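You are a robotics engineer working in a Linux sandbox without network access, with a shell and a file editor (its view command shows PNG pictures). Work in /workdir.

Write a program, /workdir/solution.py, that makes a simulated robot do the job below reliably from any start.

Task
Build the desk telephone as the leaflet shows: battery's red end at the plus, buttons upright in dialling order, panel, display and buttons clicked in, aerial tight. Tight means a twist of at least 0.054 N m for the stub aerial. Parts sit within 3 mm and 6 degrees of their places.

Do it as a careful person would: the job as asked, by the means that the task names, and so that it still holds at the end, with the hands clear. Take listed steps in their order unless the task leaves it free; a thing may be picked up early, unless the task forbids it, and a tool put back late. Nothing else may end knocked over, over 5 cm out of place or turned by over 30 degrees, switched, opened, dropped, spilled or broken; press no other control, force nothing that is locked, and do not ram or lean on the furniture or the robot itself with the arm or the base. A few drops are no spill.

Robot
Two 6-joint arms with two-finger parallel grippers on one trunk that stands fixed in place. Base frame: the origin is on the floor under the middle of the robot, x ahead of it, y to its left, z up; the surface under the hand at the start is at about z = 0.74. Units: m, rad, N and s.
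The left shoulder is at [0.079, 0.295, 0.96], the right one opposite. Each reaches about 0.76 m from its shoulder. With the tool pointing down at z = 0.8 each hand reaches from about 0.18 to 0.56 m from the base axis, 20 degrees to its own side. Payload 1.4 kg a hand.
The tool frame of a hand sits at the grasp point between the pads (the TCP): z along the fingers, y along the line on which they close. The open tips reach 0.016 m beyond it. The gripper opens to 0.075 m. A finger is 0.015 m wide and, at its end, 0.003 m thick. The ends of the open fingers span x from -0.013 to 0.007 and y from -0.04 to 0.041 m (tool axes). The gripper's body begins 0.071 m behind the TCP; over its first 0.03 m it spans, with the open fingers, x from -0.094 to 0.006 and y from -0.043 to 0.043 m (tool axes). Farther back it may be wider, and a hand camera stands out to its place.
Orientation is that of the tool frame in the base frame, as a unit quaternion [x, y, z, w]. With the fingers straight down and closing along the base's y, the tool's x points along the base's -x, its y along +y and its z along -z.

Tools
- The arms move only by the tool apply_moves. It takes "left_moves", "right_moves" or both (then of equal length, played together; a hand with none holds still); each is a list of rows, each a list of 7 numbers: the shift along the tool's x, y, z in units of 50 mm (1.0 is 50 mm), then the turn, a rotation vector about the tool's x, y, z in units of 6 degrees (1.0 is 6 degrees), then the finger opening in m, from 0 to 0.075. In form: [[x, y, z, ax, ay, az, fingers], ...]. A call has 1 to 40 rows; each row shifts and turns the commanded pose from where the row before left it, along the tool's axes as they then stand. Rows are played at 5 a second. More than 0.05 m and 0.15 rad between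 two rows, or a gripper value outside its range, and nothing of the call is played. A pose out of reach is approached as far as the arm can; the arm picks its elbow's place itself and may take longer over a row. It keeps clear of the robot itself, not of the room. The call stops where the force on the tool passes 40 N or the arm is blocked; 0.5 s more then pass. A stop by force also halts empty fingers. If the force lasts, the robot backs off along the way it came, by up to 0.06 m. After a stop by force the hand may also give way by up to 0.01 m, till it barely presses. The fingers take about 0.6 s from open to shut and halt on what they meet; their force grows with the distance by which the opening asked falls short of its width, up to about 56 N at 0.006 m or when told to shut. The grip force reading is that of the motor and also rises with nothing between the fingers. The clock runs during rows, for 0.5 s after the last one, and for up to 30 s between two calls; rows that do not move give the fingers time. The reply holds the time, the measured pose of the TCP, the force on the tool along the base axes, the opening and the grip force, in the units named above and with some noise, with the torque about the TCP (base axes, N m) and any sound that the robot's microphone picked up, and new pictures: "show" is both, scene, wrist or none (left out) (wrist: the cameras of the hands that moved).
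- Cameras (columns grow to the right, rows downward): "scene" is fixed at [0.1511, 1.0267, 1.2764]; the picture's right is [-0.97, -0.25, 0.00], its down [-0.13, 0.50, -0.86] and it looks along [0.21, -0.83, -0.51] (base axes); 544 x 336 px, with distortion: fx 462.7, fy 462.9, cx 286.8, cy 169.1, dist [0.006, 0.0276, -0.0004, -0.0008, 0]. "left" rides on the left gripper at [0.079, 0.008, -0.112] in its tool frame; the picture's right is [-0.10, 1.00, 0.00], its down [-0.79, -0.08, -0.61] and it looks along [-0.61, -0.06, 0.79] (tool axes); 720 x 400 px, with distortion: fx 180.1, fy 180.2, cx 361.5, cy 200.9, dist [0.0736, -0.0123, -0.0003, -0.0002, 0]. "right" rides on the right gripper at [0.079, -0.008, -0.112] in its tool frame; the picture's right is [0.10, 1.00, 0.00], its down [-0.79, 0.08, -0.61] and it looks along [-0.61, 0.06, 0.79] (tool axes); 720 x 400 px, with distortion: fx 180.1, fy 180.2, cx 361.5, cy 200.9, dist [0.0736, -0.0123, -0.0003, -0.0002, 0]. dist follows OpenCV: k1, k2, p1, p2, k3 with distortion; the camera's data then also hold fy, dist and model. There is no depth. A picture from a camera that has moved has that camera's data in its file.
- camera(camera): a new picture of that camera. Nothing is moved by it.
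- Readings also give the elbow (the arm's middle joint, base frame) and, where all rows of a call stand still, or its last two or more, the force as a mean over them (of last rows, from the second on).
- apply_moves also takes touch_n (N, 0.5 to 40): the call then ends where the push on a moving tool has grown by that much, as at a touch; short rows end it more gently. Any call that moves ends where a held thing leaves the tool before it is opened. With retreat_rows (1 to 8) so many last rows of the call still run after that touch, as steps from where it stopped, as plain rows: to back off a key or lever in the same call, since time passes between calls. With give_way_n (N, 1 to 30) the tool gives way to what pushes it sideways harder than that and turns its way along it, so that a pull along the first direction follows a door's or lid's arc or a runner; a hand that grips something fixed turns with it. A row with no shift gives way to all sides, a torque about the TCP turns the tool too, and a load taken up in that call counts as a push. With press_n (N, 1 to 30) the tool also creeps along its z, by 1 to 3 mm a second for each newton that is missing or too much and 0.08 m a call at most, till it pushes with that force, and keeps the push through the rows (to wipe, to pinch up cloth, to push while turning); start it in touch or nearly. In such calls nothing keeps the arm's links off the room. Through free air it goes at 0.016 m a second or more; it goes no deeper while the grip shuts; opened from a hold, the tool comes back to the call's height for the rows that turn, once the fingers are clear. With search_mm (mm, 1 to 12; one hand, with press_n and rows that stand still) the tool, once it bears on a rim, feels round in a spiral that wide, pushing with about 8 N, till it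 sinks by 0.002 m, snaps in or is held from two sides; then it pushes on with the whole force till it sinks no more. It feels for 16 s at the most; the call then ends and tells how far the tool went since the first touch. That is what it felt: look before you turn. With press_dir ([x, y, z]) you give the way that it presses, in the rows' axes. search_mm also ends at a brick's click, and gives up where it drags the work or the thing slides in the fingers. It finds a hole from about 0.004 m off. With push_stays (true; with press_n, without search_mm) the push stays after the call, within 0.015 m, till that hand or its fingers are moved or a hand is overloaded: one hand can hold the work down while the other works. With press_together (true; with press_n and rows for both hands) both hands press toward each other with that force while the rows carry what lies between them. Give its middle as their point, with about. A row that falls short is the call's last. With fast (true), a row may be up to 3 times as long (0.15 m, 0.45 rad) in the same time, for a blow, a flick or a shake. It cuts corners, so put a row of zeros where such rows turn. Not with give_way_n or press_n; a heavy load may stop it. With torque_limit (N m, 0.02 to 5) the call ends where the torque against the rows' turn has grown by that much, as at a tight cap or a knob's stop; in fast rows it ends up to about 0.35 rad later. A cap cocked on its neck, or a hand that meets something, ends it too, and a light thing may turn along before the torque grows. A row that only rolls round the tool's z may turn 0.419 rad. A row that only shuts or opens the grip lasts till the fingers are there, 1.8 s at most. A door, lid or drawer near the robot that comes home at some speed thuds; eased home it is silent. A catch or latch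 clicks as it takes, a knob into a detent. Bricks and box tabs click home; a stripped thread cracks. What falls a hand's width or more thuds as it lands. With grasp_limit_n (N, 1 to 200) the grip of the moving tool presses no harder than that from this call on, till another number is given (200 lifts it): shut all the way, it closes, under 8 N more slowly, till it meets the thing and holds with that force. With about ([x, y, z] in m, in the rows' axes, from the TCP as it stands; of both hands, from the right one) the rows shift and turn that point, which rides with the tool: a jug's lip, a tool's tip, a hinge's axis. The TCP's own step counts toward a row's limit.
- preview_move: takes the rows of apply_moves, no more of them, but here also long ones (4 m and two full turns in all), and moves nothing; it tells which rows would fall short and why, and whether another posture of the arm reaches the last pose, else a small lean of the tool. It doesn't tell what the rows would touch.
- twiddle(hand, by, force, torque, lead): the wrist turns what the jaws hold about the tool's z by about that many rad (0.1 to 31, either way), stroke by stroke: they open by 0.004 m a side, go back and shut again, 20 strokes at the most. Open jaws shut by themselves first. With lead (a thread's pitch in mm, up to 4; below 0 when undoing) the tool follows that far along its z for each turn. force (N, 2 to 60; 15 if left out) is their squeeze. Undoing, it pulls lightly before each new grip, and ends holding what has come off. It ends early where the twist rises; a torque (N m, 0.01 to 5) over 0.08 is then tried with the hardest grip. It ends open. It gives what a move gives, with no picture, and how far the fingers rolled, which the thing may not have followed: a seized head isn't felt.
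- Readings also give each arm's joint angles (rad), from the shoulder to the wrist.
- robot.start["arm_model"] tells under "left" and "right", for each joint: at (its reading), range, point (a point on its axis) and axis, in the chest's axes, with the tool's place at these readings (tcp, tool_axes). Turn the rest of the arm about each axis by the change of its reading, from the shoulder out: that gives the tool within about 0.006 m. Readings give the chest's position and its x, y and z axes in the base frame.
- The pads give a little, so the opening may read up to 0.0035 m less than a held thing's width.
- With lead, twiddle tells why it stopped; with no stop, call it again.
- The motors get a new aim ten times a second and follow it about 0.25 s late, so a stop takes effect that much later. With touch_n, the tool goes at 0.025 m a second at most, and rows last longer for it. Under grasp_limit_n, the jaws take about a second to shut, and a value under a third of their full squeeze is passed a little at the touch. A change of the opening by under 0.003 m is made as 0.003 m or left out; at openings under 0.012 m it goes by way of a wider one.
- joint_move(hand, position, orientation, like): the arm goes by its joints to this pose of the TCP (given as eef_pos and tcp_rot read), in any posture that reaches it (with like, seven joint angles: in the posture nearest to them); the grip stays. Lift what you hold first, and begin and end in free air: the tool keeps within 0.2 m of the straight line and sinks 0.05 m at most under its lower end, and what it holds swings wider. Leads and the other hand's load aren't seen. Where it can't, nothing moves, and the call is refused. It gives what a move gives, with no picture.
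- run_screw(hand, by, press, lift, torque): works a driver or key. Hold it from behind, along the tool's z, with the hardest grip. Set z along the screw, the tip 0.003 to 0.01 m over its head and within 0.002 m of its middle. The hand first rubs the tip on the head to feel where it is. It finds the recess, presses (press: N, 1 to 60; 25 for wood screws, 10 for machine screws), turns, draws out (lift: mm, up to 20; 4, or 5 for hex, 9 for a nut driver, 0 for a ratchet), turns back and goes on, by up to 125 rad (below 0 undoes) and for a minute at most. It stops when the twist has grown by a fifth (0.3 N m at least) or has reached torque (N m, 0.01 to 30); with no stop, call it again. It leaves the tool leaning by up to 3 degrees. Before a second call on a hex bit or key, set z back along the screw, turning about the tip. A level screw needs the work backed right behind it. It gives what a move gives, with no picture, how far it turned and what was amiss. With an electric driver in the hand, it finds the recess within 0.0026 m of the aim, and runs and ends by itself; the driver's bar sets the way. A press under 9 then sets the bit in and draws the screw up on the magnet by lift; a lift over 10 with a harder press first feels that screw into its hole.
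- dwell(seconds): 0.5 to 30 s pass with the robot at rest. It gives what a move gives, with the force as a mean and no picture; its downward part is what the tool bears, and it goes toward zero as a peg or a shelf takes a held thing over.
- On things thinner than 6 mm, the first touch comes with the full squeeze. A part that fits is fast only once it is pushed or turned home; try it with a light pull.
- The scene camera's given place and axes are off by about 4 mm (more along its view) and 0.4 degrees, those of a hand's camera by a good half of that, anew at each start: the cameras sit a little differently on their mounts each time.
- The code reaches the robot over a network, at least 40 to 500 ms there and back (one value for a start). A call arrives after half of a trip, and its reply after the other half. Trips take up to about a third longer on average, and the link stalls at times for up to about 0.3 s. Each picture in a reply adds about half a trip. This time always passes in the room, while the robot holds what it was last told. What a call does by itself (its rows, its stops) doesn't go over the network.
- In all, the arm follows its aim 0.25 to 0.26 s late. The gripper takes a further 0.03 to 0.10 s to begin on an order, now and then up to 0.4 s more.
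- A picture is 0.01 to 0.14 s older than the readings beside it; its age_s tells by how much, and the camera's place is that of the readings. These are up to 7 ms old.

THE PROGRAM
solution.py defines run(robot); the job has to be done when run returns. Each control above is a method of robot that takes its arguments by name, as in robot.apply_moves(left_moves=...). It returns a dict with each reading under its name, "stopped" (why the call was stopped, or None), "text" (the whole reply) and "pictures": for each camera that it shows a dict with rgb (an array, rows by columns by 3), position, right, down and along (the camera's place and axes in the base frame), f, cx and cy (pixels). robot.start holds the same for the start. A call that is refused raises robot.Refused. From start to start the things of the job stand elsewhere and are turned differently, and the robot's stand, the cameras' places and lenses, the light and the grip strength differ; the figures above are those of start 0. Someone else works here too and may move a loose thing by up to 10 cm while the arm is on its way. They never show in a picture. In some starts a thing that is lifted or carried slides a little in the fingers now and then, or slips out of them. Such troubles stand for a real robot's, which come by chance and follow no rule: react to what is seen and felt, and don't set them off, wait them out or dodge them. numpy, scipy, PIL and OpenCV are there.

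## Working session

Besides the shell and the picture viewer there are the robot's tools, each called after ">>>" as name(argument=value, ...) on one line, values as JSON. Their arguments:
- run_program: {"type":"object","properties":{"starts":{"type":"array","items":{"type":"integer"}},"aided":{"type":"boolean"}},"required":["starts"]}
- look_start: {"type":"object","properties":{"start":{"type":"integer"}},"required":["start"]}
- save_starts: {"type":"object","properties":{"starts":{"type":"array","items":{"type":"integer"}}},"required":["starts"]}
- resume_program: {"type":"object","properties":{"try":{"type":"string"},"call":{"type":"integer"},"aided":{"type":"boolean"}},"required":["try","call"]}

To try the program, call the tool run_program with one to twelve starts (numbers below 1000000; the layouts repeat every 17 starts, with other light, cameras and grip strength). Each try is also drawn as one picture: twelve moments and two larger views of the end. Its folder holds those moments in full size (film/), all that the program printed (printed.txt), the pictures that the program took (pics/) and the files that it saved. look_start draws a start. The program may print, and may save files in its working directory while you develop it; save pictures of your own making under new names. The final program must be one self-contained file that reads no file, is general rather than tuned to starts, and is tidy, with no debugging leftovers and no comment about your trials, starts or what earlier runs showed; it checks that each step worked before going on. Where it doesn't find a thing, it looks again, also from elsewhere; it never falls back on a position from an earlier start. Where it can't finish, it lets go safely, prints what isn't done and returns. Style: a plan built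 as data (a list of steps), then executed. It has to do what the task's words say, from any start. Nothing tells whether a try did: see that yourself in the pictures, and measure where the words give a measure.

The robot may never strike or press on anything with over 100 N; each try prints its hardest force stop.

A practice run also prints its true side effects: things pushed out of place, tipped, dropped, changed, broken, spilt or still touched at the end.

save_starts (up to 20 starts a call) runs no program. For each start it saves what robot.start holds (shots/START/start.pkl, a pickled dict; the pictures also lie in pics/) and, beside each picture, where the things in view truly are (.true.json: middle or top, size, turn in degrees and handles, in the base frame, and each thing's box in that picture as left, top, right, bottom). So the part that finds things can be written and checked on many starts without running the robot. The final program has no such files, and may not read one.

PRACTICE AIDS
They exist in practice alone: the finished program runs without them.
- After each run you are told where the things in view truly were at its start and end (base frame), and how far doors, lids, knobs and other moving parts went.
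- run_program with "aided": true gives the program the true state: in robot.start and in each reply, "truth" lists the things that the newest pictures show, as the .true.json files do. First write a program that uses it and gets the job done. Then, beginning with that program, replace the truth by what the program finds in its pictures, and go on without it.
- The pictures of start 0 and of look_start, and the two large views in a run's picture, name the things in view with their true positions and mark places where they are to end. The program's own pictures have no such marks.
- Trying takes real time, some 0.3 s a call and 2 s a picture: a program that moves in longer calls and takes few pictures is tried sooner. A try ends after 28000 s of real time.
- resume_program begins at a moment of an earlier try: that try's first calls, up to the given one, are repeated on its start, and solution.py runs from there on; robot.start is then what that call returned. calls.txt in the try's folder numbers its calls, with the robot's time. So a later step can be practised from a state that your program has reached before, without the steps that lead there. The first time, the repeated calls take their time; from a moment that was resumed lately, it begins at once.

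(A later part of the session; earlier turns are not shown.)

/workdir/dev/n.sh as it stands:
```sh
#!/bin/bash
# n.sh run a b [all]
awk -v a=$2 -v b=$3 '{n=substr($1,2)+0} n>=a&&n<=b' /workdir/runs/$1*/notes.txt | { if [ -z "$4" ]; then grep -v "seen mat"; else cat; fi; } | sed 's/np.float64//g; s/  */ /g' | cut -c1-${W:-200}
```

```bash
cd /workdir; dev/n.sh 032_start106 279 295 | cut -c1-150; cd dev; python pv.py 032_start106 4 3 290,110,150,150 183 188 193 203 231 233 242 250 259 261 267 274; grep "^#2[0-9][0-9] .*seen" ../runs/032_start106/notes.txt | cut -c1-150 | head -22
```

```text
#279 kin [-1.9 -0.6 3.8 -0.2 0.2 -0.3] 
#280 press 1.6 [-0.58, -0.15, 1.25] [ 458.7 -156. 806.8] 
#281 press 3.2 [-0.43, -0.46, 1.93] [ 458.4 -155.9 805.4] 
#282 press 4.7 [-0.01, -0.16, 4.57] [ 458.3 -155.9 804.9] 
#283 press 6.2 [-0.15, -0.37, 6.62] [ 458.1 -156.3 804.5] 
#284 held 0.81 -> 0.81 [ 0.3 -0.1 -0.4 0.2 0.1 0. ]
#284 sight off [-1.8 -0.2 2. -0.1 0.1 -0.2] push 7.63
#285 press 4.0 [-2.17, -1.0, 12.17] [ 458.1 -156.3 803.4] 
#286 press 7.9 [-1.62, -1.11, 16.9] [ 457.8 -156.2 802.6] 
#287 press 10.3 [0.49, -0.49, 22.1] [ 457.6 -156.3 802.1] 
#288 press 11.8 [1.13, -0.19, 23.92] [ 457.4 -156.5 801.8] 
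#292 done display 0.89 [-0.1 -0. 0.3 -0.4 0.3 0. ] []
#203       seen mat 0.63 [0. 0.] cam [-0.2  0.9 -0.7 -0.1 -0.1  0.2] base:73 disp:89 3:77 4:54 5:87 6:87 9:82 *:93 0:75 #:79 [0.1 0.  0. ]
#205       seen mat 0.64 [0. 0.] cam [-0.   0.6  1.2 -0.1 -0.1  0.1] base:71 disp:76 3:78 4:50 5:84 6:90 9:82 *:88 0:76 #:78 [0.  0.1 0.1]
#215       seen mat 0.64 [0. 0.] cam [ 0.5 -0.3 -1.   0.1  0.1 -0. ] base:69 disp:75 3:78 4:46 5:87 6:81 9:80 *:87 0:75 #:79 [-0.1  0.  -0.1]
#233       seen mat 0.65 [0. 0.] cam [ 0.1 -0.4  1.3 -0.2  0.  -0.1] base:72 disp:71 3:73 4:53 5:85 6:81 9:79 *:95 0:71 #:81 [-0.1  0.1  0. ]
#237       seen mat 0.63 [0. 1.] cam [ 0.3 -0.7 -0.1  0.  -0.1 -0.1] base:77 disp:70 3:73 4:58 5:83 6:88 8:78 9:76 *:95 0:77 #:77 [-0.  0. -0.]
#240       seen mat 0.64 [0. 0.] cam [-0.3  0.4  0.3 -0.   0.  -0.1] base:75 3:77 4:50 5:84 6:81 9:85 *:94 0:72 #:82 [ 0. -0.  0.]
#242       seen mat 0.64 [0. 0.] cam [ 0.2 -0.1 -0.   0.1  0.1  0.1] base:76 3:77 4:56 5:82 6:90 8:84 9:79 *:92 0:74 #:80 [-0.  0. -0.]
#250       seen mat 0.62 [0. 1.] cam [-0.   0.8  0.6  0.  -0.  -0.1] base:77 3:75 4:55 5:81 6:82 8:78 9:77 *:94 0:76 #:74 [ 0.  -0.1  0. ]
#259       seen mat 0.65 [0. 0.] cam [ 0.2  0.7 -0.6 -0.1  0.1  0.1] base:75 disp:87 3:78 4:58 5:84 6:84 8:82 9:78 *:94 0:71 #:78 [-0. -0.  0.]
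#261       seen mat 0.84 [0. 0.] cam [-0.9  1.2  0.8 -0.  -0.2  0.2] base:83 disp:49 2:86 3:77 call:75 4:73 5:80 6:83 9:75 0:81 [ 0. -0.  0.]
#263       seen mat 0.90 [0. 1.] cam [ 0.3 -0.7 -0.  -0.   0.1 -0.2] base:76 disp:65 4:55 *:78 [0. 0. 0.]
#267       seen mat 0.65 [0. 0.] cam [-0.1  0.9 -0.3 -0.2  0.1  0.2] base:73 disp:78 3:77 4:54 5:90 6:81 9:80 *:89 0:74 #:78 [-0.2 -0.1 -0.1]
#271       seen mat 0.64 [0. 0.] cam [-0.   0.6  0.9  0.  -0.1 -0.1] base:76 disp:64 3:71 4:61 5:84 6:85 8:77 9:76 *:93 0:74 #:79 [-0.   0.1 -0. ]
#274       seen mat 0.64 [0. 1.] cam [ 0.4 -1.8 -0.7  0.2  0.1 -0.1] base:75 3:79 4:54 5:88 6:82 8:78 9:80 *:95 0:74 #:80 [0.1 0.2 0.1]
#276       seen mat 0.61 [0. 1.] cam [ 0.3 -0.1  0.1 -0.   0.2 -0.1] base:77 3:74 4:63 5:85 6:88 8:79 9:78 *:95 0:70 #:80 [0.  0.1 0. ]
#284       seen mat 0.57 [0. 1.] cam [ 0.2  0.4  1.2  0.  -0.2  0.1] base:78 3:76 4:65 5:84 6:88 8:79 9:75 *:93 0:77 #:76 [ 0.1  0.  -0. ]
#292       seen mat 0.61 [0. 0.] cam [-0.3  0.4 -0.  -0.1 -0.1  0.1] base:74 disp:88 3:76 4:49 5:86 6:94 8:81 9:79 *:92 0:75 #:80 [-0.  -0.1  0. ]
#294       seen mat 0.65 [0. 0.] cam [-0.1  0.7  0.6 -0.  -0.2  0.1] base:73 disp:90 3:76 4:49 5:87 6:83 9:79 *:93 0:74 #:81 [-0.  -0.1 -0. ]Traceback (most recent call last):
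  File "/workdir/dev/pv.py", line 15, in <module>
    im=cv2.imread(F[int(n)])[...,::-1]
                  ~^^^^^^^^
KeyError: 231
```

View /tmp/a.png

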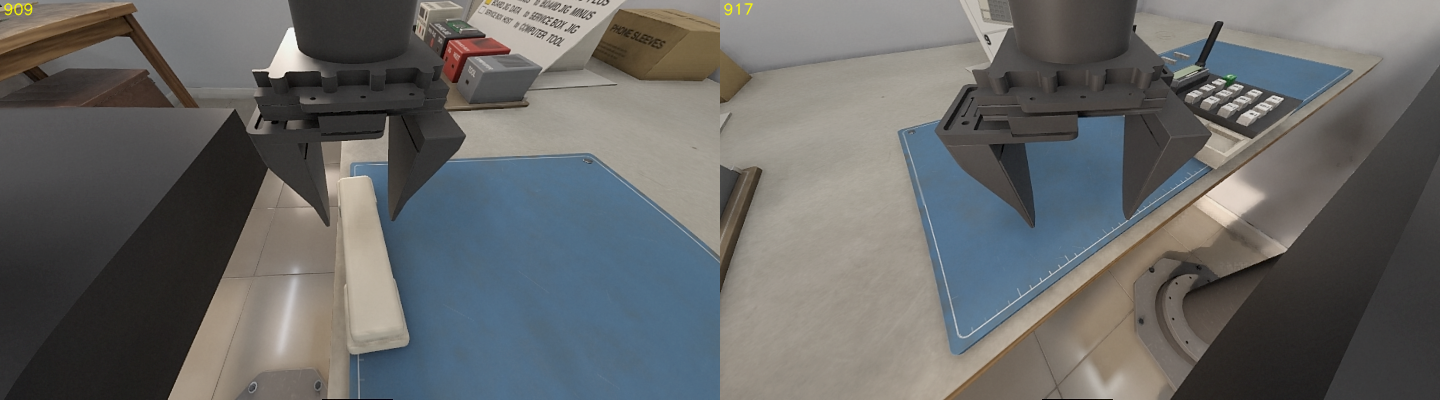

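```bash
cd /workdir; ls; wc -l src/*.py; cat src/h_arm.py
```

```text
__pycache__
dev
old
pics
runs
shots
solution.py
src
start0
tools_truth.py
    84 src/a_geo.py
   129 src/b_shape.py
    71 src/c_chain.py
   256 src/d_view.py
    53 src/e_hand.py
    99 src/f_calib.py
   235 src/g_parts.py
   144 src/h_arm.py
    53 src/i_room.py
   275 src/j_world.py
   135 src/k_find.py
   140 src/ka_read.py
   138 src/l_route.py
   193 src/m_look.py
   281 src/n_skills.py
    87 src/o_plan.py
  2373 total


# ---------------------------------------------------------------- moving an arm

RESTS = {"left": flat_pose(0.24, 0.45, 1.0, 30) @ spin("y", 180), "right": shift(0.25, -0.31, 1.0) @ spin("y", 180)}


class Trouble(Exception):
    """A step did not go as it should."""


class Halted(Trouble):
    """A move was stopped on its way."""


class Sounds(list):
    """The words for what has been heard since a part was last taken up."""

    @property
    def clicked(self):
        return self.count("snap") + self.count("click") > self.count("pop")


def tool_reading(reply, side):
    return pose(reply[side + "_eef_pos"], Rotation.from_quat(reply[side + "_tcp_rot"]).as_matrix())


class Arm:
    """One arm. `T` is where its tool truly is; `read` and `aim` are its measured and its commanded pose.

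    The part that is `held` by its `grip` lies at `hold` in the tool's frame, where pictures show it with `clearness`.
    """

    def __init__(self, robot, side, sounds):
        start = robot.start
        self.robot, self.side, self.sounds = robot, side, sounds
        self.chain = Chain(start["arm_model"][side], pose(start["chest position"], np.array(start["chest axes"]).T))
        self.calibration = Calibration(self.chain)
        self.take(start)
        self.aim, self.opening = self.read, OPEN
        self.mount = inverse(self.read) @ View(start["pictures"][side]).T
        self.held = self.hold = self.grip = self.clearness = None

    def take(self, reply):
        self.reply = reply
        self.read = tool_reading(reply, self.side)
        self.sounds += re.findall("[a-z]+", reply.get("heard") or "")
        self.width = reply[self.side + "_width"]
        self.push = reply.get(self.side + "_mean force", reply[self.side + "_force"])[2]

    @property
    def T(self):
        return self.calibration.truth(self.read)[0]

    @property
    def holding(self):
        return self.held is not None and self.width > self.held.kind.widths[self.grip] - 0.006

    def command(self, aims, rest=0, **options):
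        """Leads the commanded pose through the aims, in straight lines, and stays for `rest` rows."""
        rows = []
        for aim in aims:
            start, change = self.aim, gap(aim, self.aim)
            count = int(max(1, np.ceil(np.linalg.norm(change[:3]) / 0.047), np.ceil(np.linalg.norm(change[3:]) / 0.14)))
            for k in range(count):
                step = inverse(self.aim) @ nudge(start, change * (k + 1) / count)
                along, about = step[:3, 3].round(4), rotvec(step).round(4)
                rows.append([*(along / 0.05).tolist(), *(about / (6 * DEG)).tolist(), self.opening])
                self.aim = self.aim @ pose(along, rotation(about))
        rows += [[0, 0, 0, 0, 0, 0, self.opening]] * rest
        for first in range(0, len(rows), 40):
            self.take(self.robot.apply_moves(**{self.side + "_moves": rows[first:first + 40]}, **options))
            if self.reply["stopped"] or np.linalg.norm(gap(self.aim, self.read)[:3]) > 0.05:
                self.aim = self.read
                raise Halted(f"the {self.side} arm was held up: {self.reply['stopped'] or 'out of reach'}")
            if self.held and not self.holding:
                raise Trouble(f"the {self.held.name} has left the fingers")

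    def mend_aim(self):
        """In free air: allows for rows that the robot has cut short, which leaves its aim about where the tool is."""
        lag = gap(self.aim, self.read)
        if np.linalg.norm(lag[:3]) > 0.011 or np.linalg.norm(lag[3:]) > 3.5 * DEG:
            note('   MEND', mmdeg(lag))  #D
            self.aim = self.read

    def set_fingers(self, opening, rest=3):
        self.opening = float(np.clip(opening, 0, OPEN))
        self.command([], rest)

    def step(self, T, rise=0.0, rest=2):
        """Moves the aim by what lies between the tool and a true pose nearby.

        With `rise` it comes down from that far above, so that the joints' friction acts alike every time.
        """
        target = self.calibration.reading(T)
        if self.chain.solve(target)[1] < -0.12:
            raise Trouble(f"the {self.side} arm can't reach there")
        aim = nudge(self.aim, gap(target, self.read))
        if np.linalg.norm(gap(aim, target)[:3]) > 0.022:
            raise Trouble(f"something is in the {self.side} hand's way")
        self.command([shift(z=rise * share) @ aim for share in ((1, 1, 0.75, 0.5, 0.25, 0) if rise else (0,))], rest)

    def lift(self, height):
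        goal = self.calibration.reading(shift(z=height) @ self.T)
        try:
            self.command([goal])
        except Halted:
            if self.held or "left the tool" not in str(self.reply["stopped"]):
                raise
            self.command([goal])

    def error(self, T, point):
        """By how much a point of the tool has still to move to be where it is at T."""
        return apply(T, point) - apply(self.T, point)

    def settle(self, T, within=1.0, turn=1.0, point=(0, 0, TIP), tries=6):
        """Corrects till a point of the tool is `within` so many mm of where it is at T, and the tool within `turn`
        degrees. Returns whether it got there."""
        for attempt in range(tries + 1):
            error = self.error(T, point)
            askew = np.linalg.norm(gap(T, self.T)[3:]) > turn * DEG and attempt < tries / 2
            if not askew and np.linalg.norm(error * [1, 1, 0.5]) < within * MM * (1 + 0.1 * attempt):
                return True
            if attempt < tries:
                sideways = unit(np.cross(UP, self.T[:3, 3] - self.chain.points[0]))
                held_back = (error - sideways * (sideways @ error)) * (0.4 if np.linalg.norm(error) < 0.004 else 0)
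                self.step(shift(*-held_back) @ (T if askew else shift(*error) @ self.T), 0.008)
                if self.push > 12:
                    raise Trouble(f"the {self.side} hand came down on something")
        return False

    def press(self, force):
        """Pushes down in steps, up to that force or till something clicks."""
        start, depth = self.aim, 0.0
        downward = gap(self.calibration.reading(shift(z=-0.01) @ self.T), self.read) / 0.01
        while not self.sounds.clicked and self.push < force - 1 and depth < 0.035:
            depth += np.clip((force - self.push) / 3000, 0.0015, 0.004)
            self.command([nudge(start, downward * depth)], 3)
            note('      press %.1f' % (depth / MM), self.reply.get(self.side + '_mean force'), (self.T[:3, 3] / MM).round(1), extra(self.reply))  #D

    def ease(self):
        """Takes back most of a push, but never so much that the hand pulls."""
        if self.push > 5:
            self.command([nudge(self.read, gap(self.aim, self.read) * 4 / self.push)], 2)
```

```bash
cd /workdir; cat src/n_skills.py src/o_plan.py
```

```text
# ---------------------------------------------------------------- taking, setting down and fitting

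TIGHT = 0.085  # the twist (N m) that the aerial is given, safely over the 0.054 asked for
THREAD = 6 * np.pi  # about how far (rad) it turns till then


def headroom(part, T, tool):
    """How far the tool has to rise for the fingers to be well above a part at T."""
    return max(HOVER, apply(T, part.shape.hull)[:, 2].max() + 0.022 - apply(tool, (0, 0, TIP))[2])


def reach_for(world, arm, part, grip, opening):
    """Brings the open fingers round a lying part, with the tool at `grip` in the part's frame."""
    clear_way(world, arm)
    arm.opening = min(OPEN, opening)
    world.travel(arm, shift(z=headroom(part, part.T, part.T @ grip)) @ part.T @ grip)
    before = part.T
    support = world.refit(part, [world.look(arm)], as_before=True)
    note(' take', part.name, arm.side, 'lean %.0f' % angle_between(arm.T[:3, 2], -UP), 'sup %.2f' % support, mmdeg(gap(part.T, before)))  #D
    part.misses = 1
    if support < 0.45:
        part.T = before
        raise Trouble(f"the {part.name} is not where it was")
    goal = shift(z=0.0015 * min(2, part.fumbles)) @ part.T @ grip
    part.fumbles += 1
    arm.step(shift(z=0.010) @ goal)
    arm.settle(goal, 1.2, 1.2)


def take(world, part, hop):
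    """Grips a lying part, learns how it sits in the fingers and lifts it a little."""
    arm, width, grip = hop.arm, part.kind.widths[hop.grip], part.kind.tools[hop.grip]
    part.T = hop.start
    world.sounds.clear()
    reach_for(world, arm, part, grip, width + (0.03 if part.kind is AERIAL and part.T[2, 2] > 0.9 else 0.012))
    e = mmdeg(gap(arm.T, part.T @ grip))  #D
    arm.set_fingers(0, 4)
    if not -0.004 < arm.width - width < 0.0015:
        raise Trouble(f"the fingers missed the {part.name}")
    view = world.look(arm)
    off = gap(inverse(arm.T) @ part.T @ grip, np.eye(4)) * [1, 0, 1, 0, 1, 0]
    arm.held, arm.grip, arm.hold, part.fumbles = part, hop.grip, nudge(np.eye(4), off) @ inverse(grip), 0
    level = np.r_[np.cross(arm.T[2, :3], [0, 1, 0]), 0, 0, 0] * 1.5 * MM
    H = arm.hold  #D
    upright = np.r_[arm.T[2, :3], 0, 0, 0] * np.sqrt(arm.calibration.truth(arm.read)[1][2, 2])
    arm.hold, arm.clearness = world.fit_held(arm, view,
                                             spread(0.3, 0.4) + np.outer(level, level) + np.outer(upright, upright))
    note('   grip', e, 'w %.1f' % (arm.width / MM), 'sup %.2f' % arm.clearness, mmdeg(gap(arm.hold, H)), 'sz %.2f' % (arm.calibration.truth(arm.read)[1][2, 2] ** .5 / MM))  #D
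    arm.lift(0.025)


def let_go(arm, spare):
    arm.ease()
    part, arm.held = arm.held, None
    arm.set_fingers(max(arm.width, part.kind.widths[arm.grip]) + spare + 0.018 * (part.kind is AERIAL))
    arm.lift(headroom(part, arm.T @ arm.hold, arm.T))


def set_down(world, arm, tool):
    """Sets the held part down on the mat, with the tool about at that pose, and sees how it has come to lie."""
    part = arm.held

    def resting(T):
        return shift(z=MAT_TOP - apply(T @ arm.hold, part.shape.hull)[:, 2].min()) @ T

    world.travel(arm, shift(z=0.02) @ resting(tool))
    world.watch_held(arm, world.look(arm))
    arm.step(shift(z=0.004) @ resting(tool))
    arm.step(shift(z=-0.0005) @ resting(arm.T))
    note('   put', 'z %.1f' % ((arm.T[2, 3] - resting(arm.T)[2, 3]) / MM), arm.push, 'tilt %.0f' % angle_between((arm.T @ arm.hold)[:3, 2], UP))  #D
    part.T, part.raised, part.misses = laid_flat(part.shape, arm.T @ arm.hold), 0.0, 1
    part.trust(4)
    let_go(arm, 0.012)
    if part.T[2, 2] > 0.5:
        best = part.evidence.max(1, keepdims=True)
        part.evidence, part.margins = np.maximum(part.evidence, best - CERTAIN / 2), (0, 0)
    view, before = world.look(arm), part.T
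    support = world.refit(part, [view])
    part.misses = int(support < 0.5)
    note('   lies %.2f' % support, mmdeg(gap(part.T, before)))  #D


def turn_in_place(world, part):
    """Pinches a long part askew where no hand can take it squarely, and turns it to point at that hand's shoulder."""
    arms, kind, middle = list(world.arms.values()), part.kind, part.middle

    def about(degrees):
        return shift(*middle) @ spin("z", degrees) @ shift(*-middle)

    skews = np.repeat([-45, -35, -25, -15, 15, 25, 35, 45], len(kind.twins))
    poses = np.array([about(skew) for skew in skews]) @ part.T @ np.tile(kind.twins, (8, 1, 1))
    costs = np.array([effort(world, arm, world.relief(arm, but=[part]), kind, poses, 0.04) for arm in arms])
    costs += abs(skews[:, None]) / 100
    if not np.isfinite(costs.min()):
        raise Trouble(f"no hand can get at the {part.name}")
    a, k, grip = np.unravel_index(costs.argmin(), costs.shape)
    arm, outward = arms[a], middle - arms[a].chain.points[0]
    reach_for(world, arm, part, inverse(part.T) @ poses[k] @ kind.tools[grip], kind.widths[grip] + 0.04)
    arm.set_fingers(0, 5)
    turn = wrap(np.degrees(np.arctan2(outward[1], outward[0])) - yaw_of(arm.T), 180) + 0.2 * skews[k]
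    note('   turn', skews[k], turn, arm.width, kind.widths[grip])  #D
    part.lose(middle)
    part.fumbles, start = 0, arm.T
    for share in (0.3, 0.6, 0.9, 1):
        arm.step(shift(z=0.004 * (share < 1)) @ about(share * turn) @ start, rest=1)
    arm.set_fingers(arm.width + 0.02)
    arm.lift(0.05)


def insert(world, arm, place):
    """Brings the held part to its place in the phone's frame."""
    part, phone = arm.held, world.phone

    def above(height):
        return shift(z=height) @ phone.T @ place @ inverse(arm.hold)

    def sight(free=True):
        """Looks at the phone and the held part; returns how the part lies off its seat."""
        view = world.look(arm, free)
        world.watch_held(arm, view)
        if free and phone.misses:
            raise Trouble("the base is not where it was")
        off = gap(view.T @ inverse(arm.mount) @ arm.hold, phone.T @ place)
        note('    sight off', mmdeg(off), 'push', arm.push)  #D
        return off

    world.travel(arm, above(part.depth + 0.016))
    sight()
    for attempt in range(5):
        arm.step(above(part.depth + 0.005), 0.008 * (attempt > 0))
        sight()
        n = world.robot.n  #D
        arm.settle(above(part.depth + 0.003), 0.6, 0.8, arm.hold[:3, 3])
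        note('    settled in', world.robot.n - n, mmdeg(gap(arm.T @ arm.hold, above(part.depth + 0.003) @ arm.hold)))  #D
        arm.step(shift(z=arm.error(above(part.depth - 0.0055), arm.hold[:3, 3])[2]) @ arm.T)
        note('    kin', mmdeg(gap(arm.T @ arm.hold, above(0) @ arm.hold)), extra(arm.reply))  #D
        arm.press(6)
        off = sight(False)
        if world.sounds.clicked or off[2] < part.depth - 0.002 and np.hypot(*off[:2]) < 0.0025:
            return
        arm.lift(max(0.012, part.depth + 0.006 - off[2]))
    raise Trouble(f"the {part.name} does not go in")


def leave(world, part, arm):
    """Lets go of a part in its seat and makes sure, if need be from several sides, that it has stayed there."""
    phone = world.phone
    part.T, part.raised = phone.T @ part.seat, 0.0
    part.trust(3)
    let_go(arm, 0.007)
    views = [world.look(arm)]
    while True:
        part.T = phone.T @ part.seat
        support = world.refit(part, views, 4)
        off = gap(part.T, phone.T @ part.seat)
        note('   done', part.name, '%.2f' % support, mmdeg(off), world.sounds)  #D
        if world.sounds.clicked or support > BORNE_OUT and np.linalg.norm(off[:3]) < 0.0027 and np.linalg.norm(off[3:]) < 5 * DEG:
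            return
        view = look_at(world, part.middle[None], before=views) if len(views) < 3 else None
        if not view:
            part.misses = int(support < 0.5)
            raise Trouble(f"the {part.name} has not stayed in its seat")
        views.append(view)


def click_in(world, part):
    """Presses on a part in its seat with the shut fingertips till it clicks."""
    arms, poses = list(world.arms.values()), world.phone.T @ part.seat @ part.spot @ SPOT.twins
    reliefs = [world.relief(arm, but=[part]) for arm in arms]
    costs = np.array([effort(world, arm, relief, SPOT, poses, 0.0, True) for arm, relief in zip(arms, reliefs)])
    if not np.isfinite(costs.min()):
        raise Trouble(f"no hand can press on the {part.name}")
    a, twin, grip = np.unravel_index(costs.argmin(), costs.shape)
    arm, touch = arms[a], inverse(world.phone.T) @ poses[twin] @ SPOT.tools[grip]
    clear_way(world, arm)
    arm.opening = 0.0
    world.travel(arm, shift(z=HOVER) @ world.phone.T @ touch)
    for force in (28, 35):
        world.look(arm)
        arm.step(shift(z=0.012) @ world.phone.T @ touch)
        arm.settle(shift(z=0.007) @ world.phone.T @ touch, 1.5, 3)
        arm.step(shift(z=-0.006) @ arm.T)
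        arm.press(force)
        arm.lift(HOVER)
        if world.sounds.clicked:
            return
    raise Trouble(f"the {part.name} does not click in")


def widest_stroke(world, aerial):
    """The arm that has most room to turn the aerial, and its tool's poses in the phone's frame, in clockwise order."""
    seats, choices = aerial.seat @ AERIAL.twins[::-1], []
    for arm in world.arms.values():
        costs = effort(world, arm, world.relief(arm), AERIAL, world.phone.T @ seats, 0.018, True)[:, 0]
        for steps in range(1, 7):
            worst = np.max([np.roll(costs, -k) for k in range(steps + 1)], axis=0)
            choices.append((worst.min() + 3 / steps, arm, seats[worst.argmin()], 15 * steps))
    cost, arm, first, span = min(choices, key=lambda choice: choice[0])
    note('  strokes', arm.side, span, cost)  #D
    if not np.isfinite(cost):
        raise Trouble("no hand can turn the aerial")
    return arm, [first @ spin("z", -degrees) @ AERIAL.tools[0] for degrees in np.arange(0, span + 1, 2.5)]


def stroke(world, arm, tools):
    """Grips the aerial afresh and turns it slowly through the tool's poses, but no farther than till it is tight.

    Returns how far (rad) it went clockwise, and whether the twist stopped it.
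    """
    phone, calibration = world.phone, arm.calibration
    turn = wrap(yaw_of(arm.T) - yaw_of(phone.T @ tools[0]))
    arm.command([calibration.reading(phone.T @ tools[0] @ spin("z", -share * turn)) for share in (0.75, 0.5, 0.25, 0)])
    world.look(arm)
    e = arm.error(phone.T @ tools[0], (0, 0, TIP))  #D
    arm.settle(phone.T @ tools[0], 1.5, 2)
    arm.set_fingers(0, 4)
    if abs(arm.width - AERIAL.widths[0]) > 0.004:
        raise Trouble("the fingers missed the aerial")
    start, lag, stopped = arm.T, gap(arm.aim, arm.read), False
    try:
        arm.command([nudge(calibration.reading(phone.T @ tool), lag) for tool in tools[1:]], torque_limit=TIGHT)
    except Halted:
        stopped = "torque" in str(arm.reply["stopped"])
    turned = wrap(yaw_of(start) - yaw_of(arm.T)) * DEG
    note('   stroke', (e / MM).round(1), '%.2f' % turned, arm.width, arm.reply[arm.side + '_wrist_torque'][2], arm.reply[arm.side + '_force'], arm.reply['stopped'], world.sounds)  #D
    arm.set_fingers(AERIAL.widths[0] + 0.018)
    return turned, stopped


def screw_on(world):
    """Turns the aerial down on its stud, stroke by stroke, till a fresh grip can turn it no farther."""
    aerial, phone = world.parts["aerial"], world.phone
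    account(world)
    arm, tools = widest_stroke(world, aerial)
    rise = shift(z=headroom(aerial, aerial.seat, tools[0]))
    clear_way(world, arm)
    arm.opening = AERIAL.widths[0] + 0.03
    world.travel(arm, rise @ phone.T @ tools[0])
    world.look(arm)
    arm.step(rise @ phone.T @ tools[0])
    arm.step(phone.T @ tools[0])
    for _ in range(10 + 600 // len(tools)):
        turned, stopped = stroke(world, arm, tools)
        aerial.screwed += turned
        if stopped and turned < 0.12:
            if aerial.screwed > THREAD / 2:
                return arm.lift(rise[2, 3])
            aerial.screwed += stroke(world, arm, tools[::-1])[0]
    raise Trouble("the aerial does not come tight")


def put_aside(world, arm):
    """Sets the held part down at the nearest free place, or else where it was taken from."""
    part = arm.held
    arm.lift(0.025)
    tool, part.T = part.T @ inverse(arm.hold), arm.T @ arm.hold
    places = free_places(world, world.relief(None), part)
    if len(places):
        costs, grips = toppling(part.kind, effort(world, arm, world.relief(arm), part.kind, places, 0.012))
        costs = costs[:, arm.grip] + np.linalg.norm(places[:, :2, 3] - part.T[:2, 3], axis=1)
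        if np.isfinite(costs.min()):
            tool = places[costs.argmin()] @ part.kind.tools[grips[costs.argmin(), arm.grip]]
    set_down(world, arm, tool)


def recover(world):
    """Frees the hands after trouble: what they still hold is set down, and what they have lost counts as astray."""
    for arm in world.arms.values():
        if arm.held and world.sounds.clicked:
            let_go(arm, 0.007)
        elif arm.holding:
            put_aside(world, arm)
        elif arm.held:
            part, arm.held = arm.held, None
            part.lose(apply(arm.T @ arm.hold, part.shape.middle))
        if arm.T[2, 3] < MAT_TOP + 0.1:
            arm.ease()
            arm.set_fingers(max(arm.opening, arm.width + 0.008))
            arm.lift(0.04)


# ---------------------------------------------------------------- the job

def place_base(world):
    """Sets the base where the hands get at all its seats."""
    base, goal = world.phone, bench_place(world)
    for _ in range(4 * (goal is not None)):
        hop = first_hop(world, base, goal, False)
        take(world, base, hop)
        set_down(world, hop.arm, hop.end @ base.kind.tools[hop.grip if hop.release is None else hop.release])
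        account(world)
        if hop.release is None:
            return


def seat_part(world, name):
    """Brings a part into its seat, by way of as many fresh grips as that takes."""
    for _ in range(8):
        account(world)
        if world.parts[name].kind is BUTTON:
            study(world, name)
        part = world.parts[name]
        try:
            hop = first_hop(world, part, world.phone.T @ part.seat)
        except Stuck:
            turn_in_place(world, part)
            continue
        note('hop', name, '%.2f' % hop.cost, hop.release, np.round(part.margins))  #D
        place = inverse(world.phone.T) @ hop.end
        take(world, part, hop)
        if hop.release is None:
            insert(world, hop.arm, place)
            if part.spot is not None:
                hop.arm.press(24)
            return leave(world, part, hop.arm)
        set_down(world, hop.arm, hop.end @ part.kind.tools[hop.release])
    raise Trouble(f"the {name} does not come to lie as it is needed")


def fit(world, name):
    """Seats a part and, if it is of the sort that clicks in, sees that it does. Once it has, it is left alone."""
    if not world.sounds.clicked:
        seat_part(world, name)
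    part = world.parts[name]
    if part.spot is not None and not world.sounds.clicked:
        click_in(world, part)
    world.join(part)


def withdraw(world):
    recover(world)
    for arm in world.arms.values():
        world.travel(arm, RESTS[arm.side])


Step = collections.namedtuple("Step", "title action arguments", defaults=[()])
PLAN = [Step("find the parts", survey), Step("set the base in place", place_base),
        *(Step(f"fit the {name}", fit, (name,)) for name in ("speaker", "battery", "board", "panel", "display")),
        *(Step(f"fit button {key}", fit, ("button " + key,)) for key in ["call", *"123456789*0#"]),
        Step("stand the aerial on its stud", fit, ("aerial",)), Step("screw the aerial tight", screw_on),
        Step("lay the handset in its cradle", fit, ("handset",)), Step("take the hands clear", withdraw)]


def carry_out(world, step):
    """Tries a step a few times, freeing the hands in between. Returns whether it is done."""
    for attempt in range(6):
        world.daring = attempt // 2
        try:
            if attempt:
                recover(world)
            step.action(world, *step.arguments)
            return True
        except (Trouble, world.robot.Refused) as trouble:
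            print(f"Trouble on the way to {step.title}: {trouble}.")
            note('TROUBLE', step.title, trouble)  #D
    return False


def run(robot):
    world = World(robot)
    for done, step in enumerate(PLAN):
        if not carry_out(world, step):
            carry_out(world, PLAN[-1])
            print("Not done:", "; ".join(step.title for step in PLAN[done:]))
            return
    print("The telephone is built.")
```

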